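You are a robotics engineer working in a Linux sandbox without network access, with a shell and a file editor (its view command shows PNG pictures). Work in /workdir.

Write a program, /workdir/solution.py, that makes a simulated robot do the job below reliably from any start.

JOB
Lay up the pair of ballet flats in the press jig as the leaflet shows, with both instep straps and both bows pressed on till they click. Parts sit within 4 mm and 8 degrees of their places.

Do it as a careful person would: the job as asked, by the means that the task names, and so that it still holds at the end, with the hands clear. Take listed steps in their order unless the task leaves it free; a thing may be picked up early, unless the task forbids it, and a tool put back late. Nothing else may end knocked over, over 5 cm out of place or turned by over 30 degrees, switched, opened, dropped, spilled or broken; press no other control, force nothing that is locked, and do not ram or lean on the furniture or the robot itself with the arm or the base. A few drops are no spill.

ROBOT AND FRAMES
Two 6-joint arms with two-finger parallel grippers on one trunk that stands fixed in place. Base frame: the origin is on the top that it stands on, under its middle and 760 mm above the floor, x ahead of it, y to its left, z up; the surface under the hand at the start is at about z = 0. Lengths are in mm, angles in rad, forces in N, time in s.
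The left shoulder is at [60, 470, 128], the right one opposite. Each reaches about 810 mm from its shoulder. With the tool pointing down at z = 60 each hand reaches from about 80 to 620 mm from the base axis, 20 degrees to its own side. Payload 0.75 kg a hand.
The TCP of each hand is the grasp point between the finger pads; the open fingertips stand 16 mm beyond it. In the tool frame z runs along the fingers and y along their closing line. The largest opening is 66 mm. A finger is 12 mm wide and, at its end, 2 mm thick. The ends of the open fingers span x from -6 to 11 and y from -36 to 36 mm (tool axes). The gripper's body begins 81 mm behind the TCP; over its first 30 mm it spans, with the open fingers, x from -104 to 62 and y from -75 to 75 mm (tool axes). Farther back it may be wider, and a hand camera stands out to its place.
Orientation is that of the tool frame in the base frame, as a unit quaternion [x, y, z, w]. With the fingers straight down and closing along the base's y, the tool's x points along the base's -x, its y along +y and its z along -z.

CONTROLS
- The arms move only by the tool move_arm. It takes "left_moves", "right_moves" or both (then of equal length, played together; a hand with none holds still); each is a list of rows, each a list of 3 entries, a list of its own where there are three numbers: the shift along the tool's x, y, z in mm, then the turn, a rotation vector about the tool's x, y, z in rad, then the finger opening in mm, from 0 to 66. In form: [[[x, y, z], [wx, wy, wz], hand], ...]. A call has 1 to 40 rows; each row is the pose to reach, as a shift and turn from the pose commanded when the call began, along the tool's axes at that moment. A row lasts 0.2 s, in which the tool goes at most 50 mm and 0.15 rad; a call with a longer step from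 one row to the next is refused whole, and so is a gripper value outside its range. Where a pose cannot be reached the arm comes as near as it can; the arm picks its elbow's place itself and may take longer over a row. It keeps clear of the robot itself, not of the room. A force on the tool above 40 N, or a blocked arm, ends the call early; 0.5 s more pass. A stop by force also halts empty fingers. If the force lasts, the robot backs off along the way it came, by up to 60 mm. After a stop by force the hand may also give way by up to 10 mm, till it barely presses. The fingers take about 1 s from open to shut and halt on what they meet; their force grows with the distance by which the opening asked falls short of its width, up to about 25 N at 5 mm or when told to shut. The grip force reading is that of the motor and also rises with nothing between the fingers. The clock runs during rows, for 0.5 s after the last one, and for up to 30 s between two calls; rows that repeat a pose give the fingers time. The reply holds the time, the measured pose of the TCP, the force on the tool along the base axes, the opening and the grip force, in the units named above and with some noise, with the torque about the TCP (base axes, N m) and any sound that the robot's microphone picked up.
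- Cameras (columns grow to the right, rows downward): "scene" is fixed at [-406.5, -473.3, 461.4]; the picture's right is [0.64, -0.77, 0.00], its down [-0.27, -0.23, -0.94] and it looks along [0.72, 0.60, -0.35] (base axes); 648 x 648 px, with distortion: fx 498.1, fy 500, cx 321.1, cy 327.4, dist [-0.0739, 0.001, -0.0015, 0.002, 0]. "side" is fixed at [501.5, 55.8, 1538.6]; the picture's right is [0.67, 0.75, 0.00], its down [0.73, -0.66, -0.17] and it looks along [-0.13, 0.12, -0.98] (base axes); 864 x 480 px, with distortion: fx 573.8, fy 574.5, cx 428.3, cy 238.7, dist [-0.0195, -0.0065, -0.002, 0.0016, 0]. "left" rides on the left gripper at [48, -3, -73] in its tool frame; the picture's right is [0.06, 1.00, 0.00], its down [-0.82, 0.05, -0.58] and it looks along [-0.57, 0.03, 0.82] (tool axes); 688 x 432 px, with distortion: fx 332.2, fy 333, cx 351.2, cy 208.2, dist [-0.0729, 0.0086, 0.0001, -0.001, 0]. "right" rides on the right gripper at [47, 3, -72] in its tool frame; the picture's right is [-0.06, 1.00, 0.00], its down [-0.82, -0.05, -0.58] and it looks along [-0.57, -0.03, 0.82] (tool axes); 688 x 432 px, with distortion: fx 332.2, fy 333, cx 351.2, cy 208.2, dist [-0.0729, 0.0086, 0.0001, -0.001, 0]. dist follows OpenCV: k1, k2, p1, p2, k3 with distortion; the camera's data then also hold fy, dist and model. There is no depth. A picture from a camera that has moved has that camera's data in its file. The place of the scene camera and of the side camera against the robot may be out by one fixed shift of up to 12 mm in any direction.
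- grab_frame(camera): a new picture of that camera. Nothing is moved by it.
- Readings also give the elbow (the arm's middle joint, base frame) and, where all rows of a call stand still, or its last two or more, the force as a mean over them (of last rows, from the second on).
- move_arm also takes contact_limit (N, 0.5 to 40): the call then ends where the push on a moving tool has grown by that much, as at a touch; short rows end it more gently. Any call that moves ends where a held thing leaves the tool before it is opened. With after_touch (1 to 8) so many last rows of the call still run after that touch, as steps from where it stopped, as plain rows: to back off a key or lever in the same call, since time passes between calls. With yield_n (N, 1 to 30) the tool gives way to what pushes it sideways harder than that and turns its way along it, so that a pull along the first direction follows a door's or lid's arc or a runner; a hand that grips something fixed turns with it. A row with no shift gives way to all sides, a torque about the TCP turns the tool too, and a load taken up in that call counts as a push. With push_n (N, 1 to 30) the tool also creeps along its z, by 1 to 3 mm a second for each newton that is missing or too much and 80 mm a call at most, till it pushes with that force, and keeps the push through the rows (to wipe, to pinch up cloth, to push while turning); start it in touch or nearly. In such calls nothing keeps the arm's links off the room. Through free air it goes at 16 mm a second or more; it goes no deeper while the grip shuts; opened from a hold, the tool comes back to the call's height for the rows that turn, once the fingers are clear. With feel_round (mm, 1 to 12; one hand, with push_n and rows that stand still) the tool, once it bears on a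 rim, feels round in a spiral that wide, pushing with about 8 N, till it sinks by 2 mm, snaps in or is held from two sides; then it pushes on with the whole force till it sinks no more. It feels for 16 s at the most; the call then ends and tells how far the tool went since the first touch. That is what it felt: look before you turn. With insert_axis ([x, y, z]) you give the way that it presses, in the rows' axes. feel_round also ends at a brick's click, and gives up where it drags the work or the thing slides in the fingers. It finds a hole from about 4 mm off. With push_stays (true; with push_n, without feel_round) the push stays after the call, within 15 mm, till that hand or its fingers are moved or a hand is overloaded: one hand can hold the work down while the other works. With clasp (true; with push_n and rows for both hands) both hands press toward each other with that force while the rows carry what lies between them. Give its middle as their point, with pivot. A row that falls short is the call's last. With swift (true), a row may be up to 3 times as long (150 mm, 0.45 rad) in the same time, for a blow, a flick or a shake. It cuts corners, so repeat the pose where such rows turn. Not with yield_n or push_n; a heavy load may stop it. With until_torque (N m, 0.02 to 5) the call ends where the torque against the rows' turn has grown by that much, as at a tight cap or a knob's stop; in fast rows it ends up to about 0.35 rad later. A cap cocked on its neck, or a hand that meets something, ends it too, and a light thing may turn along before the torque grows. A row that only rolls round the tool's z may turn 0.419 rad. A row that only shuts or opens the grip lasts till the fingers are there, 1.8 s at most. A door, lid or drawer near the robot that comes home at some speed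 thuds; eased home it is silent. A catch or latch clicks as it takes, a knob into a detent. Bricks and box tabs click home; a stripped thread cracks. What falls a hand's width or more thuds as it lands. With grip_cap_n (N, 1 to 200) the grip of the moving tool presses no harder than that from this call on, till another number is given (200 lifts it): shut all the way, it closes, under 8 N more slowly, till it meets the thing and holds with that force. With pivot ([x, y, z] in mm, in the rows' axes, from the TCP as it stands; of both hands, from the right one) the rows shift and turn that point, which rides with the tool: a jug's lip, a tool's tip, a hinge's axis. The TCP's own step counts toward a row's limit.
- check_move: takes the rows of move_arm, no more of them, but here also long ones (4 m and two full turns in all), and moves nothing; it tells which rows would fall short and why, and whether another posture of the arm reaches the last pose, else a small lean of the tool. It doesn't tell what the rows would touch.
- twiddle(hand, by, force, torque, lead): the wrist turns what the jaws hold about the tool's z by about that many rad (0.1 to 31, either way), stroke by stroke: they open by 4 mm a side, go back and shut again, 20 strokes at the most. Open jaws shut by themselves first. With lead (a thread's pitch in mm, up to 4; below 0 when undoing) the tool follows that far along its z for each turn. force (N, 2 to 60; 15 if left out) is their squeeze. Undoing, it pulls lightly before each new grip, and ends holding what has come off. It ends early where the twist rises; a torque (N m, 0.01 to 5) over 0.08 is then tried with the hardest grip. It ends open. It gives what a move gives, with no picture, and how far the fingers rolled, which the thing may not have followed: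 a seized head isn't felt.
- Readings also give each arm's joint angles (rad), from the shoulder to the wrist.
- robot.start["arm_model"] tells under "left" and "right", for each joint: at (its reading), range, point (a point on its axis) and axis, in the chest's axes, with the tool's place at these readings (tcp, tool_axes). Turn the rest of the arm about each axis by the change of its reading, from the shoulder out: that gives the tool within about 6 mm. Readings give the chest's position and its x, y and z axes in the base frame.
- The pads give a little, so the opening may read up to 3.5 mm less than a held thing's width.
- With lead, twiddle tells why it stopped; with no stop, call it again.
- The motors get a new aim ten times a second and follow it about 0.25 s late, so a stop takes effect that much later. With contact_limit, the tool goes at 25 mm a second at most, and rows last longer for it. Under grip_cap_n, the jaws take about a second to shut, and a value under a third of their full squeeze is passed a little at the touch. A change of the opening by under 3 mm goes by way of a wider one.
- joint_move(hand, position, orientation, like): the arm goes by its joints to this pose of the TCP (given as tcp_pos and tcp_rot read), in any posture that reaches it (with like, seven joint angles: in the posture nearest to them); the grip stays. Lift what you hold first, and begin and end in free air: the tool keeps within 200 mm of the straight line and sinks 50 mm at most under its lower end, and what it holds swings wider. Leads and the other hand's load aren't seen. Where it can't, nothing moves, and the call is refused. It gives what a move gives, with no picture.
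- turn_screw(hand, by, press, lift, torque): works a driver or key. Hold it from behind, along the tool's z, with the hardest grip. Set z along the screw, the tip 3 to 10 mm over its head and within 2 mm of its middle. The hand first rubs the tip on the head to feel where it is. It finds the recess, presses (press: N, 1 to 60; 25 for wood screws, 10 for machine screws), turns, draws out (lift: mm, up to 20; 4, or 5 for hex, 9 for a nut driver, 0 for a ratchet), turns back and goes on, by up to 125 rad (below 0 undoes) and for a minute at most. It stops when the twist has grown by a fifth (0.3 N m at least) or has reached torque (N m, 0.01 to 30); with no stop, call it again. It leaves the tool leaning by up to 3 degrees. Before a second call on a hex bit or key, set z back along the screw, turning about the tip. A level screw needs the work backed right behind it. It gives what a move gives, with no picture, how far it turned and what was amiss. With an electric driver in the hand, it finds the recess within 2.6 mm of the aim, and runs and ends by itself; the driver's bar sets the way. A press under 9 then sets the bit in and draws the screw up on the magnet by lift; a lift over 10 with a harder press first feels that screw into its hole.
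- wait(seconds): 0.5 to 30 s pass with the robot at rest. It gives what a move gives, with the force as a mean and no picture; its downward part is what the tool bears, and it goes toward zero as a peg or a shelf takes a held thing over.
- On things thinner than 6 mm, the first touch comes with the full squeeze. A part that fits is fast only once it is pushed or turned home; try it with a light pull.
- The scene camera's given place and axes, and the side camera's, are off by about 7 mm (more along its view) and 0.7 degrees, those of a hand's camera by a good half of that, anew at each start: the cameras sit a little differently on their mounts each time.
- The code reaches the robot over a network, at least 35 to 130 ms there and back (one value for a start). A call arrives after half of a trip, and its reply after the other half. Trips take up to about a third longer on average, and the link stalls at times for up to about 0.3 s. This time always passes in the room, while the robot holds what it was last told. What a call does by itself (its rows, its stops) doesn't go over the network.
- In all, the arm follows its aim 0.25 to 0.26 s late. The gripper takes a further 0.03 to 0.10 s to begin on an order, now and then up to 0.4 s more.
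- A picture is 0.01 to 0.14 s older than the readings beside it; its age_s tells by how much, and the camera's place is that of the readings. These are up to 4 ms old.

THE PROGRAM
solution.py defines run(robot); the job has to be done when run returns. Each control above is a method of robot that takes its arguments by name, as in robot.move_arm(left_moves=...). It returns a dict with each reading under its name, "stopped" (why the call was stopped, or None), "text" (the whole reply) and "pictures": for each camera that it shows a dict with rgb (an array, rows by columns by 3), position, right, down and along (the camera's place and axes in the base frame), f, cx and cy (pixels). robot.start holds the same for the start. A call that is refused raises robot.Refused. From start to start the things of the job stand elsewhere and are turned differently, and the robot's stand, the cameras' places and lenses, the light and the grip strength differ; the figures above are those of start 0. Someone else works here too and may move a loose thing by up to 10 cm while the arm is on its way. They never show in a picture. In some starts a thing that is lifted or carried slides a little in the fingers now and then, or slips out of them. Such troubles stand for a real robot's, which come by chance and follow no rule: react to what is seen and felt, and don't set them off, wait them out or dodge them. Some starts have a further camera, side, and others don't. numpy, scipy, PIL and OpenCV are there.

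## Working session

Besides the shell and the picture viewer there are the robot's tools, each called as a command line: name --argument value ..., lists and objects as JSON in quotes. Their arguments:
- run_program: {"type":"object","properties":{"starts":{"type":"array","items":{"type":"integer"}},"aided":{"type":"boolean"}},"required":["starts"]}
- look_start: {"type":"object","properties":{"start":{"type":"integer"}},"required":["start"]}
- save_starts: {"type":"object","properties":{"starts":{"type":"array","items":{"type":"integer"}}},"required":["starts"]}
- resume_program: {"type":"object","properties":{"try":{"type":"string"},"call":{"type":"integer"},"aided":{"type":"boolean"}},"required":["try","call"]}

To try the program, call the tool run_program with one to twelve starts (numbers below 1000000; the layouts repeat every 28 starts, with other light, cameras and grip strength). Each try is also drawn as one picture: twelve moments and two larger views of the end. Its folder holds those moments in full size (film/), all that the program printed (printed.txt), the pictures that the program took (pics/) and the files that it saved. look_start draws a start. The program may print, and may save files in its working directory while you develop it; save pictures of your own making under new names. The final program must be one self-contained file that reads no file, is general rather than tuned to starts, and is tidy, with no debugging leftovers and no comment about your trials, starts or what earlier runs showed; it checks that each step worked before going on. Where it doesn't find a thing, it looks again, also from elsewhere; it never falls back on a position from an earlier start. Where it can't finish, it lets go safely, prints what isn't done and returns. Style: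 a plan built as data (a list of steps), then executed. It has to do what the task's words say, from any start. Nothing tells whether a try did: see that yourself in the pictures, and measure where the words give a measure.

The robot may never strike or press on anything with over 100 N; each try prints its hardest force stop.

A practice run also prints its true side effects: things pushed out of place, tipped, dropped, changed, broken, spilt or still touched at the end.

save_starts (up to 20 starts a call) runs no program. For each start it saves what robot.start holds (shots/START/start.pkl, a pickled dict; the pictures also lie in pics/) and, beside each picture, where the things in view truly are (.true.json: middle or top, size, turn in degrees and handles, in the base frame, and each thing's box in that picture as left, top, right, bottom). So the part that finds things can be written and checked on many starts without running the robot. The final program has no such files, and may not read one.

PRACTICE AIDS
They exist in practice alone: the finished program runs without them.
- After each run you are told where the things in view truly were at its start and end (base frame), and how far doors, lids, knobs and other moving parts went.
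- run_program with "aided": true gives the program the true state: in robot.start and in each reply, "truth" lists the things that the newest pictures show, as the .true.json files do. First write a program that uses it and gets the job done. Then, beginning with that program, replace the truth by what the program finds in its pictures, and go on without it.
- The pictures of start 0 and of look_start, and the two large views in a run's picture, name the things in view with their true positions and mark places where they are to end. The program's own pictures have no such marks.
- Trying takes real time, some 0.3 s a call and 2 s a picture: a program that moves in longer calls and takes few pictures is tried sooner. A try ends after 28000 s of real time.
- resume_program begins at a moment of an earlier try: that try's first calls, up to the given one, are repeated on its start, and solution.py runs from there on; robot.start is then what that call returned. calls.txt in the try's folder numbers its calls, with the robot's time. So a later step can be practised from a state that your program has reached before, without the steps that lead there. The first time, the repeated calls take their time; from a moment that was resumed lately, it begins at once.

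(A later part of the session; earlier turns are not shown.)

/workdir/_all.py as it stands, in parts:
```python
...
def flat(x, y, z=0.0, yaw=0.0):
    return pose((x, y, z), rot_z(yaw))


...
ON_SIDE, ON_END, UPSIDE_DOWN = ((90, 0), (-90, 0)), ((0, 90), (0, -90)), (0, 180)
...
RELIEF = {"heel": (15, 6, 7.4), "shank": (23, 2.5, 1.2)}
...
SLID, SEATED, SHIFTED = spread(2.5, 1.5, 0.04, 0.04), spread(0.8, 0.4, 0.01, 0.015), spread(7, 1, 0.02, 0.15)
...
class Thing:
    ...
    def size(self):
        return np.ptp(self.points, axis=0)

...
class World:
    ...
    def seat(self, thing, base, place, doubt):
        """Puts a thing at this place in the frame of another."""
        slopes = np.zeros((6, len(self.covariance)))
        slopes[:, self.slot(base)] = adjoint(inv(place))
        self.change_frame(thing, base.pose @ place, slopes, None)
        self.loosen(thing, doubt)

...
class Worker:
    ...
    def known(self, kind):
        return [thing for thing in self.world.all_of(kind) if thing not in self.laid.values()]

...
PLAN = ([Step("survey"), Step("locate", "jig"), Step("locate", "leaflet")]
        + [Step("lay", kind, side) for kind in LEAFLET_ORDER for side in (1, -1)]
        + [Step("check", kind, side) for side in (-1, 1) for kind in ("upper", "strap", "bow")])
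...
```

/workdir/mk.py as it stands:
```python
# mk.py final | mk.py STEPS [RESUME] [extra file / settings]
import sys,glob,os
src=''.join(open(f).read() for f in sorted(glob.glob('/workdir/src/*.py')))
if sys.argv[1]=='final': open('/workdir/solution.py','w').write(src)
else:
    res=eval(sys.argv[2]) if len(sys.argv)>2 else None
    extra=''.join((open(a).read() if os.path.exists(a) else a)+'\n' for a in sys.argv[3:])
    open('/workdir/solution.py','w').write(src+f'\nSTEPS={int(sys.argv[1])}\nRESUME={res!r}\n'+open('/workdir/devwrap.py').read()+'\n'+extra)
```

View /workdir/runs/039_start98/film.png

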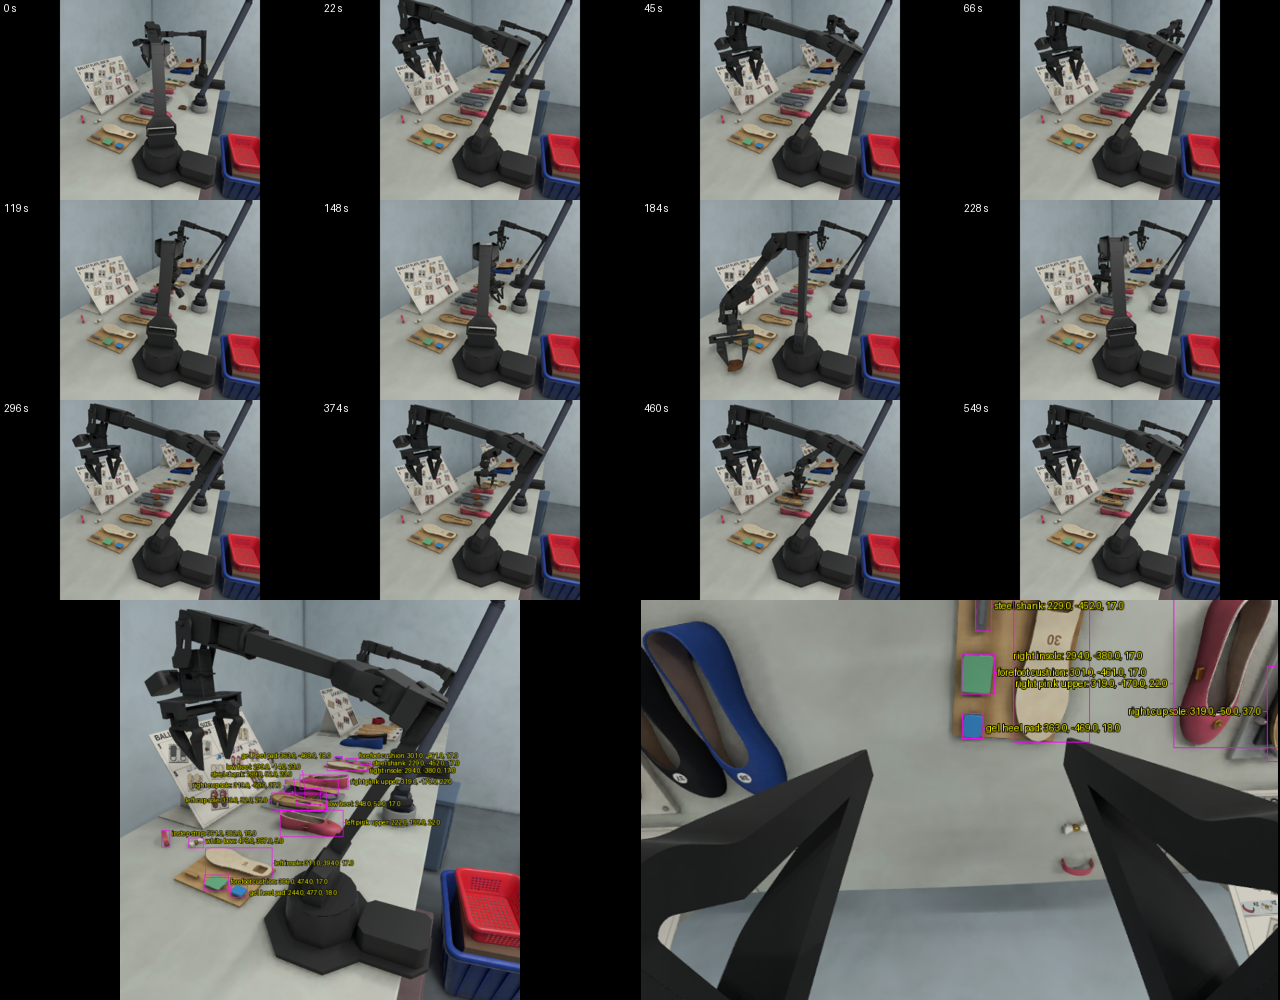

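```bash
cd /workdir && cat x4.py; grep "STEP\|sits\|DROP\|^lay\|RELAY\|SEARCH\|TRUE\|hold\|FLIP\|EXP" runs/037_start89/log.txt | cut -c1-170 | head -60
```

```text
def experiment(w):
    for kind in ('shank',):
        for t in w.known(kind):
            w.world.seat(t, t, flat(0, 0, RELIEF[t.kind][2] - t.size[2], np.pi), SEATED); t.topple = UPSIDE_DOWN
    return PLAN[3:9]
STEP survey: 0 call 0 real 0 cpu 0
STEP locate:jig 0 call 69 real 105 cpu 33
STEP locate:leaflet 0 call 69 real 105 cpu 33
STEP heel 1 call 69 real 105 cpu 33
     hold left cost 0.5 [7.0, 0.0, 1.8, 5.5, 0.0, 45.6, 12.0] lean 0
   sits heel True 2 1.0 1.1 TRUE [248.0, 252.0, 17.0] 1.0 tilt 0
   TRUE heel [248.0, 252.0, 17.0] yaw -89.0 tilt 0 [10.0, 24.0] est [248.8 253.3  10.3] 0.2 1.4
STEP heel -1 call 113 real 141 cpu 34
     hold left cost 4.7 [7.0, 0.0, 1.8, 5.5, 0.0, 45.6, 12.0] lean 26
   sits heel True 2 0.9 1.0 TRUE [249.0, 148.0, 17.0] -1.0 tilt 0
   TRUE heel [249.0, 148.0, 17.0] yaw -91.0 tilt 0 [10.0, 24.0] est [247.9 148.3  10.6] -0.5 0.5
STEP sole 1 call 171 real 173 cpu 36
     hold left cost 1.2 [-25.0, 1.8, 2.6, 5.5, 0.0, 50.4, 12.0] lean 8
   sits sole True 2 0.4 0.3 TRUE [319.0, 252.0, 25.0] 0.0 tilt 0
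   TRUE sole [319.0, 252.0, 25.0] yaw -90.0 tilt 0 [18.0, 32.0] est [317.4 251.6  17.8] 0.1 0.4
STEP sole -1 call 221 real 207 cpu 37
     hold left cost 0.4 [-25.0, 1.8, 2.6, 5.5, 0.0, 50.4, 12.0] lean 0
   sits sole True 2 0.8 0.3 TRUE [319.0, 148.0, 25.0] 1.0 tilt 0
   TRUE sole [319.0, 148.0, 25.0] yaw -89.0 tilt 0 [18.0, 32.0] est [317.8 147.5  17.8] 0.4 0.2
STEP shank 1 call 262 real 233 cpu 38
   RELAY shank+1 top(0, 180) [365.5 632.4  14.7] yaw 174 lean 0 q0.97
     hold left cost 29.2 [0.0, 0.0, -1.8, 2.4, 0.0, 11.4, 12.0] lean 42
   SEARCH shank 4 views cpu 3: shank+1 top() [267.8  14.    1.5] yaw -141 lean 0 q0.86 TRUE [268.0, 15.0, 2.0] 218.0 tilt 180
     hold left cost 0.7 [0.0, 0.0, 0.2, 1.0, 0.0, 11.4, 12.0] lean 0
lay left shank: the shank lies upside down
   RELAY shank+1 top(0, 180) [268.3  14.1   1.5] yaw 38 lean 0 q0.62
     hold right cost 34.0 [0.0, 0.0, -0.5, 2.4, 0.0, 11.4, 12.0] lean 42
   SEARCH shank 4 views cpu 3: shank+1 top() [  89.7 -240.2    1.4] yaw 0 lean 0 q0.73 TRUE [91.0, -238.0, 2.0] 180.0 tilt 0
   RELAY shank+1 top() [  89.7 -240.2    1.4] yaw 0 lean 0 q0.73
     hold right cost 0.8 [0.0, 0.0, 0.3, 1.0, 0.0, 11.4, 12.0] lean 0
lay left shank: a move was stopped (stopped (right hand): the force on the tool passed its limit at 49 N (the readings are from after the stop); the commanded pose is now
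   RELAY shank+1 top() [  91.1 -241.3   -1.6] yaw 1 lean 2 q0.73
     hold right cost 16.0 [0.0, 0.0, 3.0, 1.0, 0.0, 11.4, 12.0] lean 6
     hold left cost 0.7 [0.0, 0.0, 0.2, 1.0, 0.0, 11.4, 12.0] lean 0
   sits shank True 2 0.5 0.2 TRUE [300.0, 252.0, 23.0] 0.0 tilt 0
   TRUE shank [300.0, 252.0, 23.0] yaw -90.0 tilt 0 [21.0, 25.0] est [299.9 250.9  21.1] 179.9 0.8
STEP shank -1 call 471 real 372 cpu 55
   RELAY shank+1 top(0, 180) [ 249.7 -268.7   15.1] yaw 169 lean 0 q0.83
     hold right cost 28.4 [0.0, 0.0, -1.8, 2.4, 0.0, 11.4, 12.0] lean 42
   SEARCH shank 136 views cpu 121: shank+1 top() [  51.5 -240.     1.5] yaw -180 lean 0 q0.66 TRUE [47.0, -238.0, 2.0] 180.0 tilt 180
   RELAY shank+1 top() [  51.5 -240.     1.5] yaw -180 lean 0 q0.66
     hold right cost 0.7 [0.0, 0.0, 0.2, 1.0, 0.0, 11.4, 12.0] lean 0
lay right shank: the shank is not where it was
   SEARCH shank 130 views cpu 104: shank+1 top() [  52.5 -240.1    1.4] yaw -180 lean 0 q0.66 TRUE [47.0, -238.0, 2.0] 180.0 tilt 180
   RELAY shank+1 top() [  52.5 -240.1    1.4] yaw -180 lean 0 q0.66
     hold right cost 1.4 [0.0, 0.0, 0.4, 1.0, 1.6, 54.0, 12.0] lean 0
lay right shank: the shank lies upside down
   RELAY shank+1 top(0, 180) [  52.6 -238.8    1.5] yaw -1 lean 0 q0.78
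     hold right cost 31.8 [0.0, 0.0, -0.5, 2.4, 0.0, 11.4, 12.0] lean 42
   SEARCH shank 4 views cpu 3: shank+1 top() [  51.2 -241.     1.1] yaw 180 lean 0 q0.85 TRUE [46.0, -239.0, 2.0] 180.0 tilt 0
   RELAY shank+1 top() [  51.2 -241.     1.1] yaw 180 lean 0 q0.85
     hold right cost 4.1 [0.0, 0.0, 0.6, 1.0, 0.0, 11.4, 12.0] lean 0
     hold left cost 1.0 [0.0, 0.0, 0.4, 1.0, 0.0, 11.4, 12.0] lean 2
   sits shank True 3 0.6 0.3 TRUE [300.0, 149.0, 23.0] 1.0 tilt 0
   TRUE shank [300.0, 149.0, 23.0] yaw -89.0 tilt 0 [21.0, 25.0] est [302.3 149.5  21. ] 1.1 1.3
STEP withdraw: 0 call 1649 real 1371 cpu 293
```

```bash
cd /workdir && cat > x5.py <<'EOF'
def experiment(w):
    for kind in ('shank','heel'):
        for t in w.known(kind)[:1 + (kind == 'shank')]:
            w.world.seat(t, t, flat(0, 0, RELIEF[t.kind][2] - t.size[2], np.pi), SEATED); t.topple = UPSIDE_DOWN
    return PLAN[3:9]
_gof = grips_of
def grips_of(thing):
    g = _gof(thing)
    return g[1:] if thing.topple == UPSIDE_DOWN and thing.kind in RELIEF and not thing.failures else g
EOF
python3 mk.py 18 None x5.py
```

```text
(no output)
```

run_program --starts '[85,86,90,91]' --aided true

```text
start 85: the program ran to its end; ended at 665 s after 612 calls; force stops 0; side effects: none; picture: runs/040_start85/film.png
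truly, at the start (base frame, mm): low heel middle [488.0, 410.0, 7.0], turned -49.0 degrees; left cup sole middle [300.0, 352.0, 7.0], turned -92.0 degrees; steel shank middle [378.0, 525.0, 17.0], turned -87.0 degrees; forefoot cushion middle [305.0, 521.0, 17.0], turned -87.0 degrees; left insole middle [316.0, 442.0, 17.0], turned -87.0 degrees; gel heel pad middle [243.0, 519.0, 18.0], turned -87.0 degrees; left pink upper middle [289.0, 254.0, 22.0], turned -84.0 degrees; low heel middle [149.0, -142.0, 7.0], turned -14.0 degrees; right cup sole middle [307.0, -154.0, 7.0], turned -92.0 degrees; steel shank middle [259.0, -331.0, 17.0], turned -95.0 degrees; forefoot cushion middle [332.0, -337.0, 17.0], turned -95.0 degrees; right insole middle [321.0, -256.0, 17.0], turned -95.0 degrees; gel heel pad middle [393.0, -343.0, 18.0], turned -95.0 degrees; right pink upper middle [303.0, -68.0, 22.0], turned -92.0 degrees; instep strap middle [390.0, 604.0, 15.0], turned 64.0 degrees; white bow middle [457.0, 561.0, 5.0], turned -133.0 degrees
truly, at the end (base frame, mm): low heel middle [248.0, 152.0, 17.0], turned -90.0 degrees; left cup sole middle [319.0, 151.0, 25.0], turned -90.0 degrees; steel shank middle [300.0, 152.0, 23.0], turned 91.0 degrees; forefoot cushion middle [305.0, 521.0, 17.0], turned -87.0 degrees; left insole middle [316.0, 442.0, 17.0], turned -87.0 degrees; gel heel pad middle [243.0, 519.0, 18.0], turned -87.0 degrees; left pink upper middle [289.0, 254.0, 22.0], turned -84.0 degrees; low heel middle [248.0, 48.0, 17.0], turned -91.0 degrees; right cup sole middle [319.0, 48.0, 25.0], turned -90.0 degrees; steel shank middle [300.0, 49.0, 23.0], turned -90.0 degrees; forefoot cushion middle [332.0, -337.0, 17.0], turned -95.0 degrees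; right insole middle [321.0, -256.0, 17.0], turned -95.0 degrees; gel heel pad middle [393.0, -343.0, 18.0], turned -95.0 degrees; right pink upper middle [303.0, -68.0, 22.0], turned -92.0 degrees; instep strap middle [390.0, 604.0, 15.0], turned 64.0 degrees; white bow middle [457.0, 561.0, 5.0], turned -133.0 degrees

start 86: the program ran to its end; ended at 2911 s after 2303 calls; force stops 0; side effects: none; picture: runs/040_start86/film.png
truly, at the start (base frame, mm): low heel middle [322.0, 533.0, 7.0], turned 42.0 degrees; left cup sole middle [321.0, 182.0, 7.0], turned -132.0 degrees; steel shank middle [362.0, 407.0, 17.0], turned -93.0 degrees; forefoot cushion middle [289.0, 411.0, 17.0], turned -93.0 degrees; left insole middle [292.0, 331.0, 17.0], turned -93.0 degrees; gel heel pad middle [227.0, 415.0, 18.0], turned -93.0 degrees; left pink upper middle [103.0, 188.0, 22.0], turned 4.0 degrees; low heel middle [389.0, -185.0, 7.0], turned 93.0 degrees; right cup sole middle [211.0, -248.0, 7.0], turned -74.0 degrees; steel shank middle [226.0, -476.0, 17.0], turned -92.0 degrees; forefoot cushion middle [299.0, -478.0, 17.0], turned -92.0 degrees; right insole middle [283.0, -397.0, 17.0], turned -92.0 degrees; gel heel pad middle [361.0, -479.0, 18.0], turned -92.0 degrees; right pink upper middle [97.0, -37.0, 22.0], turned -4.0 degrees; instep strap middle [544.0, 347.0, 15.0], turned 31.0 degrees; white bow middle [466.0, 322.0, 5.0], turned -116.0 degrees
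truly, at the end (base frame, mm): low heel middle [248.0, 52.0, 17.0], turned -89.0 degrees; left cup sole middle [319.0, 51.0, 25.0], turned -90.0 degrees; steel shank middle [300.0, 51.0, 23.0], turned 90.0 degrees; forefoot cushion middle [289.0, 411.0, 17.0], turned -93.0 degrees; left insole middle [292.0, 331.0, 17.0], turned -93.0 degrees; gel heel pad middle [227.0, 415.0, 18.0], turned -93.0 degrees; left pink upper middle [103.0, 188.0, 22.0], turned 4.0 degrees; low heel middle [248.0, -52.0, 17.0], turned -90.0 degrees; right cup sole middle [319.0, -52.0, 25.0], turned -90.0 degrees; steel shank middle [161.0, -254.0, 2.0], turned 84.0 degrees; forefoot cushion middle [299.0, -478.0, 17.0], turned -92.0 degrees; right insole middle [283.0, -397.0, 17.0], turned -92.0 degrees; gel heel pad middle [361.0, -479.0, 18.0], turned -92.0 degrees; right pink upper middle [97.0, -37.0, 22.0], turned -4.0 degrees; instep strap middle [544.0, 347.0, 15.0], turned 31.0 degrees; white bow middle [466.0, 322.0, 5.0], turned -116.0 degrees

start 90: the program ran to its end; ended at 527 s after 494 calls; force stops 0; side effects: none; picture: runs/040_start90/film.png
truly, at the start (base frame, mm): low heel middle [447.0, 181.0, 7.0], turned -105.0 degrees; left cup sole middle [300.0, 252.0, 7.0], turned -92.0 degrees; steel shank middle [375.0, 431.0, 17.0], turned -86.0 degrees; forefoot cushion middle [302.0, 426.0, 17.0], turned -86.0 degrees; left insole middle [316.0, 347.0, 17.0], turned -86.0 degrees; gel heel pad middle [241.0, 421.0, 18.0], turned -86.0 degrees; left pink upper middle [303.0, 167.0, 22.0], turned -89.0 degrees; low heel middle [134.0, -308.0, 7.0], turned 0.0 degrees; right cup sole middle [300.0, -253.0, 7.0], turned -89.0 degrees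; steel shank middle [256.0, -441.0, 17.0], turned -83.0 degrees; forefoot cushion middle [329.0, -432.0, 17.0], turned -83.0 degrees; right insole middle [301.0, -355.0, 17.0], turned -83.0 degrees; gel heel pad middle [390.0, -425.0, 18.0], turned -83.0 degrees; right pink upper middle [250.0, -155.0, 22.0], turned -94.0 degrees; instep strap middle [38.0, 323.0, 15.0], turned -157.0 degrees; white bow middle [487.0, 290.0, 5.0], turned -108.0 degrees
truly, at the end (base frame, mm): low heel middle [248.0, 52.0, 17.0], turned -89.0 degrees; left cup sole middle [319.0, 52.0, 25.0], turned -90.0 degrees; steel shank middle [299.0, 51.0, 23.0], turned 90.0 degrees; forefoot cushion middle [302.0, 426.0, 17.0], turned -86.0 degrees; left insole middle [316.0, 347.0, 17.0], turned -86.0 degrees; gel heel pad middle [241.0, 421.0, 18.0], turned -86.0 degrees; left pink upper middle [303.0, 167.0, 22.0], turned -89.0 degrees; low heel middle [248.0, -52.0, 17.0], turned -91.0 degrees; right cup sole middle [319.0, -52.0, 25.0], turned -90.0 degrees; steel shank middle [300.0, -52.0, 23.0], turned -90.0 degrees; forefoot cushion middle [329.0, -432.0, 17.0], turned -83.0 degrees; right insole middle [301.0, -355.0, 17.0], turned -83.0 degrees; gel heel pad middle [390.0, -425.0, 18.0], turned -83.0 degrees; right pink upper middle [250.0, -155.0, 22.0], turned -94.0 degrees; instep strap middle [38.0, 323.0, 15.0], turned -157.0 degrees; white bow middle [487.0, 290.0, 5.0], turned -108.0 degrees

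start 91: the program ran to its end; ended at 702 s after 660 calls; force stops 0; side effects: none; picture: runs/040_start91/film.png
truly, at the start (base frame, mm): low heel middle [420.0, 263.0, 7.0], turned 47.0 degrees; left cup sole middle [236.0, 212.0, 7.0], turned -101.0 degrees; steel shank middle [385.0, 457.0, 17.0], turned -92.0 degrees; forefoot cushion middle [313.0, 459.0, 17.0], turned -92.0 degrees; left insole middle [318.0, 379.0, 17.0], turned -92.0 degrees; gel heel pad middle [251.0, 460.0, 18.0], turned -92.0 degrees; left pink upper middle [134.0, 20.0, 22.0], turned -173.0 degrees; low heel middle [376.0, -161.0, 7.0], turned -35.0 degrees; right cup sole middle [326.0, -266.0, 7.0], turned -91.0 degrees; steel shank middle [262.0, -470.0, 17.0], turned -79.0 degrees; forefoot cushion middle [334.0, -456.0, 17.0], turned -79.0 degrees; right insole middle [301.0, -381.0, 17.0], turned -79.0 degrees; gel heel pad middle [395.0, -444.0, 18.0], turned -79.0 degrees; right pink upper middle [104.0, -237.0, 22.0], turned -172.0 degrees; instep strap middle [443.0, 171.0, 15.0], turned -35.0 degrees; white bow middle [476.0, 392.0, 5.0], turned -95.0 degrees
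truly, at the end (base frame, mm): low heel middle [248.0, 52.0, 17.0], turned -88.0 degrees; left cup sole middle [319.0, 52.0, 25.0], turned -90.0 degrees; steel shank middle [300.0, 52.0, 23.0], turned -90.0 degrees; forefoot cushion middle [313.0, 459.0, 17.0], turned -92.0 degrees; left insole middle [318.0, 379.0, 17.0], turned -92.0 degrees; gel heel pad middle [251.0, 460.0, 18.0], turned -92.0 degrees; left pink upper middle [134.0, 20.0, 22.0], turned -173.0 degrees; low heel middle [248.0, -52.0, 17.0], turned -90.0 degrees; right cup sole middle [319.0, -51.0, 25.0], turned -90.0 degrees; steel shank middle [301.0, -52.0, 23.0], turned -90.0 degrees; forefoot cushion middle [334.0, -456.0, 17.0], turned -79.0 degrees; right insole middle [301.0, -381.0, 17.0], turned -79.0 degrees; gel heel pad middle [395.0, -444.0, 18.0], turned -79.0 degrees; right pink upper middle [104.0, -237.0, 22.0], turned -172.0 degrees; instep strap middle [443.0, 171.0, 15.0], turned -35.0 degrees; white bow middle [476.0, 392.0, 5.0], turned -95.0 degrees
```

```bash
cd /workdir; for s in 85 86 90 91; do echo == $s; grep "STEP [hs][eh]\|sits shank\|sits heel\|DROP\|^lay\|RELAY\|SEARCH\|hold\|NOT" runs/040_start$s/log.txt | cut -c1-150 | head -60; done
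```

```text
== 85
STEP heel 1 call 69 real 89 cpu 28
     hold left cost 0.0 [7.0, 0.0, 1.8, 5.5, 0.0, 45.6, 12.0] lean 0
   sits heel True 2 1.1 0.8 TRUE [248.0, 152.0, 17.0] 1.0 tilt 0
STEP heel -1 call 119 real 124 cpu 29
   RELAY heel+1 top(0, 180) [ 142.  -144.1    0.7] yaw -104 lean 0 q0.95
     hold right cost 29.2 [0.0, 0.0, 5.9, 10.1, -1.6, 49.6, 12.0] lean 42
lay right heel: a move was stopped (stopped (right hand): the held thing left the tool; the commanded pose is now the measured one)
   SEARCH heel 4 views cpu 8: heel+1 top(0, 90) [  47.1 -164.9   25. ] yaw -9 lean 0 q0.96 TRUE [48.0, -163.0, 25.0] 172.0 tilt 90
   RELAY heel+1 top(0, 90) [  47.1 -164.9   25. ] yaw -9 lean 0 q0.96
     hold right cost 3.8 [-3.2, 0.0, 13.8, 18.0, 0.0, 45.6, 12.0] lean 36
   SEARCH heel 4 views cpu 8: heel+1 top() [ 290.2 -460.6    8.1] yaw -76 lean 0 q0.97 TRUE [299.0, -457.0, 7.0] 104.0 tilt 180
     hold right cost 0.1 [7.0, 0.0, 1.8, 5.5, 0.0, 45.6, 12.0] lean 0
lay right heel: the heel lies upside down
   RELAY heel+1 top(0, 180) [ 289.9 -459.1    6.7] yaw 104 lean 0 q0.98
     hold right cost 28.4 [0.0, 0.0, 5.9, 10.1, -1.6, 49.6, 12.0] lean 42
   SEARCH heel 4 views cpu 9: heel+1 top() [ 289.  -439.8    6.9] yaw -180 lean 0 q0.97 TRUE [297.0, -437.0, 7.0] 180.0 tilt 0
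     hold right cost 0.9 [7.0, 0.0, 1.8, 5.5, 0.0, 45.6, 12.0] lean 0
   sits heel True 2 0.8 0.5 TRUE [248.0, 48.0, 17.0] 0.0 tilt 0
     hold left cost 0.0 [-25.0, 1.8, 2.6, 5.5, 0.0, 50.4, 12.0] lean 0
     hold right cost 0.4 [-25.0, 1.8, 2.6, 5.5, 0.0, 50.4, 12.0] lean 0
lay right sole: the sole is not where it was
   SEARCH sole 4 views cpu 10: sole-1 top() [ 272.6 -165.1    6.5] yaw -3 lean 0 q0.84 TRUE [278.0, -161.0, 7.0] -2.0 tilt 0
     hold right cost 0.4 [-25.0, 1.8, 2.6, 5.5, 0.0, 50.4, 12.0] lean 0
STEP shank 1 call 427 real 355 cpu 72
   RELAY shank+1 top(0, 180) [377.3 519.5  14.9] yaw -178 lean 0 q0.96
     hold left cost 65.0 [0.0, 0.0, -1.8, 2.4, -1.6, 54.0, 12.0] lean 0
   SEARCH shank 4 views cpu 3: shank+1 top() [ 70.  239.2   1.5] yaw 1 lean 0 q0.78 TRUE [73.0, 242.0, 2.0] 181.0 tilt 0
     hold left cost 0.7 [0.0, 0.0, 0.2, 1.0, 0.0, 11.4, 12.0] lean 0
   sits shank True 3 0.6 -0.3 TRUE [300.0, 152.0, 23.0] 181.0 tilt 0
STEP shank -1 call 519 real 427 cpu 77
   RELAY shank+1 top(0, 180) [ 253.2 -334.5   14.3] yaw -6 lean 0 q0.93
     hold right cost 65.0 [0.0, 0.0, -1.8, 2.4, -1.6, 54.0, 12.0] lean 0
   SEARCH shank 4 views cpu 3: shank+1 top() [  69.  -240.     1.5] yaw -2 lean 0 q0.93 TRUE [76.0, -238.0, 2.0] -1.0 tilt 0
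     hold right cost 1.3 [0.0, 0.0, 0.2, 1.0, 0.0, 11.4, 12.0] lean 0
   sits shank True 2 0.9 -0.4 TRUE [300.0, 49.0, 23.0] 0.0 tilt 0
== 86
STEP heel 1 call 69 real 83 cpu 25
     hold left cost 0.0 [7.0, 0.0, 1.8, 5.5, 0.0, 45.6, 12.0] lean 0
   sits heel True 2 0.4 0.3 TRUE [248.0, 52.0, 17.0] 1.0 tilt 0
STEP heel -1 call 103 real 110 cpu 26
   RELAY heel+1 top(0, 180) [ 377.3 -185.4    0.5] yaw 3 lean 0 q0.94
     hold right cost 28.4 [0.0, 0.0, 5.9, 10.1, -1.6, 49.6, 12.0] lean 42
   SEARCH heel 4 views cpu 8: heel+1 top() [ 264.4 -583.7    7.9] yaw 141 lean 0 q0.95 TRUE [276.0, -583.0, 7.0] -39.0 tilt 180
     hold right cost 0.0 [7.0, 0.0, 1.8, 5.5, 0.0, 45.6, 12.0] lean 0
lay right heel: the heel lies upside down
   RELAY heel+1 top(0, 180) [ 264.4 -583.7    6.7] yaw -39 lean 0 q0.83
     hold right cost 28.4 [0.0, 0.0, 5.9, 10.1, -1.6, 49.6, 12.0] lean 42
   SEARCH heel 4 views cpu 8: heel+1 top() [ 269.  -591.2    6.8] yaw -66 lean 0 q0.98 TRUE [282.0, -591.0, 7.0] -66.0 tilt 0
     hold right cost 0.0 [7.0, 0.0, 1.8, 5.5, 0.0, 45.6, 12.0] lean 0
   sits heel True 2 1.1 0.4 TRUE [249.0, -52.0, 17.0] 0.0 tilt 0
     hold left cost 0.0 [-25.0, 1.8, 2.6, 5.5, 0.0, 50.4, 12.0] lean 0
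     hold right cost 0.0 [-25.0, 1.8, 2.6, 5.5, 0.0, 50.4, 12.0] lean 0
STEP shank 1 call 344 real 284 cpu 49
   RELAY shank+1 top(0, 180) [352.3 407.   14.7] yaw -3 lean 0 q0.97
     hold left cost 65.0 [0.0, 0.0, -1.8, 2.4, -1.6, 54.0, 12.0] lean 0
   SEARCH shank 4 views cpu 3: shank+1 top() [270.6 561.5   1.4] yaw 177 lean 0 q0.99 TRUE [281.0, 562.0, 2.0] -2.0 tilt 0
     hold left cost 0.8 [0.0, 0.0, 0.3, 1.0, 0.0, 11.4, 12.0] lean 0
   sits shank True 3 0.5 -0.2 TRUE [300.0, 51.0, 23.0] 180.0 tilt 0
STEP shank -1 call 423 real 336 cpu 54
   RELAY shank+1 top(0, 180) [ 213.  -476.1   14.3] yaw -2 lean 1 q0.93
lay right shank: the shank cannot be fetched from where it lies
   RELAY shank+1 top(0, 180) [ 213.  -476.1   14.3] yaw -2 lean 1 q0.93
     hold right cost 28.4 [0.0, 0.0, -1.8, 2.4, 0.0, 11.4, 12.0] lean 42
   SEARCH shank 137 views cpu 118: shank+1 top() [  48.  -240.6    1.4] yaw -180 lean 0 q0.71 TRUE [60.0, -240.0, 2.0] 0.0 tilt 180
     hold right cost 0.8 [0.0, 0.0, 0.3, 1.0, 0.0, 11.4, 12.0] lean 0
lay right shank: the shank lies upside down
   RELAY shank+1 top(0, 180) [  46.5 -240.1    1.5] yaw 0 lean 0 q0.96
     hold right cost 66.0 [0.0, 0.0, 0.2, 2.4, -1.6, 54.0, 12.0] lean 0
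lay right shank: the shank does not show in the fingers
   SEARCH shank 151 views cpu 125: shank+1 top() [ 152.  -262.1    1.5] yaw -1 lean 0 q0.75 TRUE [163.0, -260.0, 2.0] 0.0 tilt 180
     hold right cost 0.7 [0.0, 0.0, 0.2, 1.0, 0.0, 11.4, 12.0] lean 0
lay right shank: the shank lies upside down
   RELAY shank+1 top(0, 180) [ 150.7 -262.4    1.5] yaw 180 lean 0 q0.94
     hold right cost 66.0 [0.0, 0.0, 0.2, 2.4, -1.6, 54.0, 12.0] lean 0
   SEARCH shank 4 views cpu 3: shank+1 top() [ 151.5 -257.4    1.6] yaw 179 lean 0 q0.71 TRUE [162.0, -256.0, 2.0] 179.0 tilt 180
     hold right cost 3.7 [0.0, 0.0, 0.1, 1.0, 0.0, 11.4, 12.0] lean 0
lay right shank: the shank lies upside down
   RELAY shank+1 top(0, 180) [ 151.7 -260.5    1.5] yaw -0 lean 0 q0.48
     hold right cost 66.0 [0.0, 0.0, 0.2, 2.4, -1.6, 54.0, 12.0] lean 0
lay right shank: the shank does not show in the fingers
   SEARCH shank 143 views cpu 123: shank+1 top() [ 150.9 -259.8    1.7] yaw -1 lean 0 q0.71 TRUE [161.0, -258.0, 5.0] 180.0 tilt 180
     hold right cost 9.0 [0.0, 0.0, -0.5, 1.0, 0.0, 11.4, 12.0] lean 26
lay right shank: the shank lies upside down
   RELAY shank+1 top(0, 180) [ 152.2 -262.7    1.5] yaw -180 lean 0 q0.52
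     hold right cost 66.0 [0.0, 0.0, 0.2, 2.4, -1.6, 54.0, 12.0] lean 0
   SEARCH shank 4 views cpu 3: shank+1 top() [ 150.1 -260.3    1.4] yaw -0 lean 0 q0.65 TRUE [162.0, -257.0, 2.0] 0.0 tilt 180
   RELAY shank+1 top() [ 150.1 -260.3    1.4] yaw -0 lean 0 q0.65
     hold right cost 1.4 [0.0, 0.0, 0.3, 1.0, 1.6, 54.0, 12.0] lean 0
lay right shank: the shank lies upside down
   RELAY shank+1 top(0, 180) [ 150.3 -258.9    1.5] yaw 180 lean 0 q0.67
     hold right cost 69.0 [0.0, 0.0, 0.2, 2.4, -1.6, 54.0, 12.0] lean 0
NOT DONE lay right shank
== 90
STEP heel 1 call 69 real 92 cpu 27
     hold left cost 0.9 [7.0, 0.0, 1.8, 5.5, 0.0, 45.6, 12.0] lean 0
   sits heel True 2 0.4 0.5 TRUE [248.0, 52.0, 17.0] 1.0 tilt 0
STEP heel -1 call 110 real 122 cpu 28
   RELAY heel+1 top(0, 180) [ 132.8 -304.8    0.6] yaw -90 lean 0 q0.93
     hold right cost 28.4 [0.0, 0.0, 5.9, 10.1, -1.6, 49.6, 12.0] lean 42
   SEARCH heel 4 views cpu 9: heel+1 top() [  47.4 -245.5   12.6] yaw 109 lean 16 q0.97 TRUE [51.0, -248.0, 7.0] -71.0 tilt 165
     hold right cost 1.9 [7.0, 0.0, 2.6, 5.5, 0.0, 45.6, 12.0] lean 16
lay right heel: the heel lies upside down
   RELAY heel+1 top(0, 180) [  49.  -245.     6.3] yaw -71 lean 15 q0.89
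     hold right cost 28.4 [0.0, 0.0, 5.9, 10.1, -1.6, 49.6, 12.0] lean 27
   SEARCH heel 4 views cpu 9: heel+1 top() [  49.8 -245.2    7.2] yaw 104 lean 0 q0.96 TRUE [53.0, -248.0, 7.0] 104.0 tilt 0
     hold right cost 3.8 [7.0, 0.0, 1.8, 5.5, 0.0, 45.6, 12.0] lean 0
   sits heel True 2 0.8 0.3 TRUE [248.0, -52.0, 17.0] 0.0 tilt 0
     hold left cost 0.0 [-25.0, 1.8, 2.6, 5.5, 0.0, 50.4, 12.0] lean 0
     hold right cost 0.0 [-25.0, 1.8, 2.6, 5.5, 0.0, 50.4, 12.0] lean 0
STEP shank 1 call 329 real 283 cpu 53
   RELAY shank+1 top(0, 180) [369.3 436.   14.7] yaw -176 lean 0 q0.96
     hold left cost 65.0 [0.0, 0.0, -1.8, 2.4, -1.6, 54.0, 12.0] lean 0
   SEARCH shank 4 views cpu 3: shank+1 top() [128.4 260.3   1.4] yaw 178 lean 0 q0.89 TRUE [134.0, 258.0, 2.0] 178.0 tilt 0
     hold left cost 0.8 [0.0, 0.0, 0.3, 1.0, 0.0, 11.4, 12.0] lean 0
   sits shank True 2 1.1 0.8 TRUE [299.0, 51.0, 23.0] 180.0 tilt 0
STEP shank -1 call 407 real 331 cpu 59
   RELAY shank+1 top(0, 180) [ 254.1 -437.4   14.7] yaw 7 lean 0 q0.95
     hold right cost 66.3 [0.0, 0.0, -1.8, 2.4, -1.6, 54.0, 12.0] lean 0
   SEARCH shank 4 views cpu 2: shank+1 top() [ 268.9 -558.7    1.5] yaw -0 lean 0 q0.94 TRUE [271.0, -562.0, 2.0] 0.0 tilt 0
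     hold right cost 0.7 [0.0, 0.0, 0.2, 1.0, 0.0, 11.4, 12.0] lean 0
   sits shank True 4 1.3 -0.3 TRUE [300.0, -52.0, 23.0] 0.0 tilt 0
== 91
STEP heel 1 call 69 real 89 cpu 26
   RELAY heel+1 top(0, 180) [417.2 261.1   0.5] yaw -43 lean 0 q0.98
     hold left cost 29.2 [0.0, 0.0, 5.9, 10.1, -1.6, 49.6, 12.0] lean 42
   SEARCH heel 4 views cpu 8: heel+1 top() [273.  590.6  11.6] yaw 65 lean 15 q0.95 TRUE [275.0, 593.0, 7.0] 245.0 tilt 165
     hold left cost 2.1 [7.0, 0.0, 3.3, 5.5, 0.0, 45.6, 12.0] lean 15
lay left heel: the heel lies upside down
   RELAY heel+1 top(0, 180) [272.3 591.    4.9] yaw -115 lean 15 q0.89
     hold left cost 27.8 [0.0, 0.0, 5.9, 10.1, -1.6, 49.6, 12.0] lean 27
   SEARCH heel 4 views cpu 8: heel+1 top() [270.3 590.2   7. ] yaw 66 lean 0 q0.95 TRUE [273.0, 593.0, 7.0] 66.0 tilt 0
     hold left cost 3.8 [7.0, 0.0, 1.8, 5.5, 0.0, 45.6, 12.0] lean 0
   sits heel True 2 1.0 0.7 TRUE [248.0, 52.0, 17.0] 0.0 tilt 0
STEP heel -1 call 201 real 198 cpu 47
     hold right cost 0.0 [7.0, 0.0, 1.8, 5.5, 0.0, 45.6, 12.0] lean 0
   sits heel True 2 1.0 0.5 TRUE [249.0, -52.0, 17.0] 0.0 tilt 0
     hold left cost 0.0 [-25.0, 1.8, 2.6, 5.5, 0.0, 50.4, 12.0] lean 0
     hold right cost 0.0 [-25.0, 1.8, 2.6, 5.5, 0.0, 50.4, 12.0] lean 0
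lay right sole: the sole does not sit in its place
     hold right cost 0.1 [-25.0, 1.8, 2.6, 5.5, 0.0, 50.4, 12.0] lean 2
STEP shank 1 call 452 real 361 cpu 54
   RELAY shank+1 top(0, 180) [382.7 451.5  14.4] yaw -2 lean 0 q0.87
     hold left cost 65.0 [0.0, 0.0, -1.8, 2.4, -1.6, 54.0, 12.0] lean 0
   SEARCH shank 4 views cpu 2: shank+1 top() [251.1 599.5   1.4] yaw -2 lean 0 q0.89 TRUE [254.0, 605.0, 2.0] -2.0 tilt 0
     hold left cost 0.8 [0.0, 0.0, 0.3, 1.0, 0.0, 11.4, 12.0] lean 0
   sits shank True 3 1.2 0.8 TRUE [300.0, 52.0, 23.0] 0.0 tilt 0
STEP shank -1 call 564 real 441 cpu 59
   RELAY shank+1 top(0, 180) [ 259.  -475.4   14.5] yaw 11 lean 0 q0.89
     hold right cost 65.7 [0.0, 0.0, -1.8, 2.4, -1.6, 54.0, 12.0] lean 0
   SEARCH shank 4 views cpu 3: shank+1 top() [ 253.  -596.9    1.5] yaw -3 lean 0 q0.88 TRUE [257.0, -591.0, 2.0] -3.0 tilt 0
     hold right cost 0.7 [0.0, 0.0, 0.2, 1.0, 0.0, 11.4, 12.0] lean 0
lay right shank: the shank is not where it was
   SEARCH shank 4 views cpu 2: shank+1 top() [ 199.3 -629.7    1.5] yaw -4 lean 0 q0.98 TRUE [203.0, -624.0, 2.0] -4.0 tilt 0
     hold right cost 0.9 [0.0, 0.0, 0.2, 1.0, 0.0, 11.4, 12.0] lean 0
   sits shank True 2 1.2 0.3 TRUE [301.0, -52.0, 23.0] 0.0 tilt 0
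```

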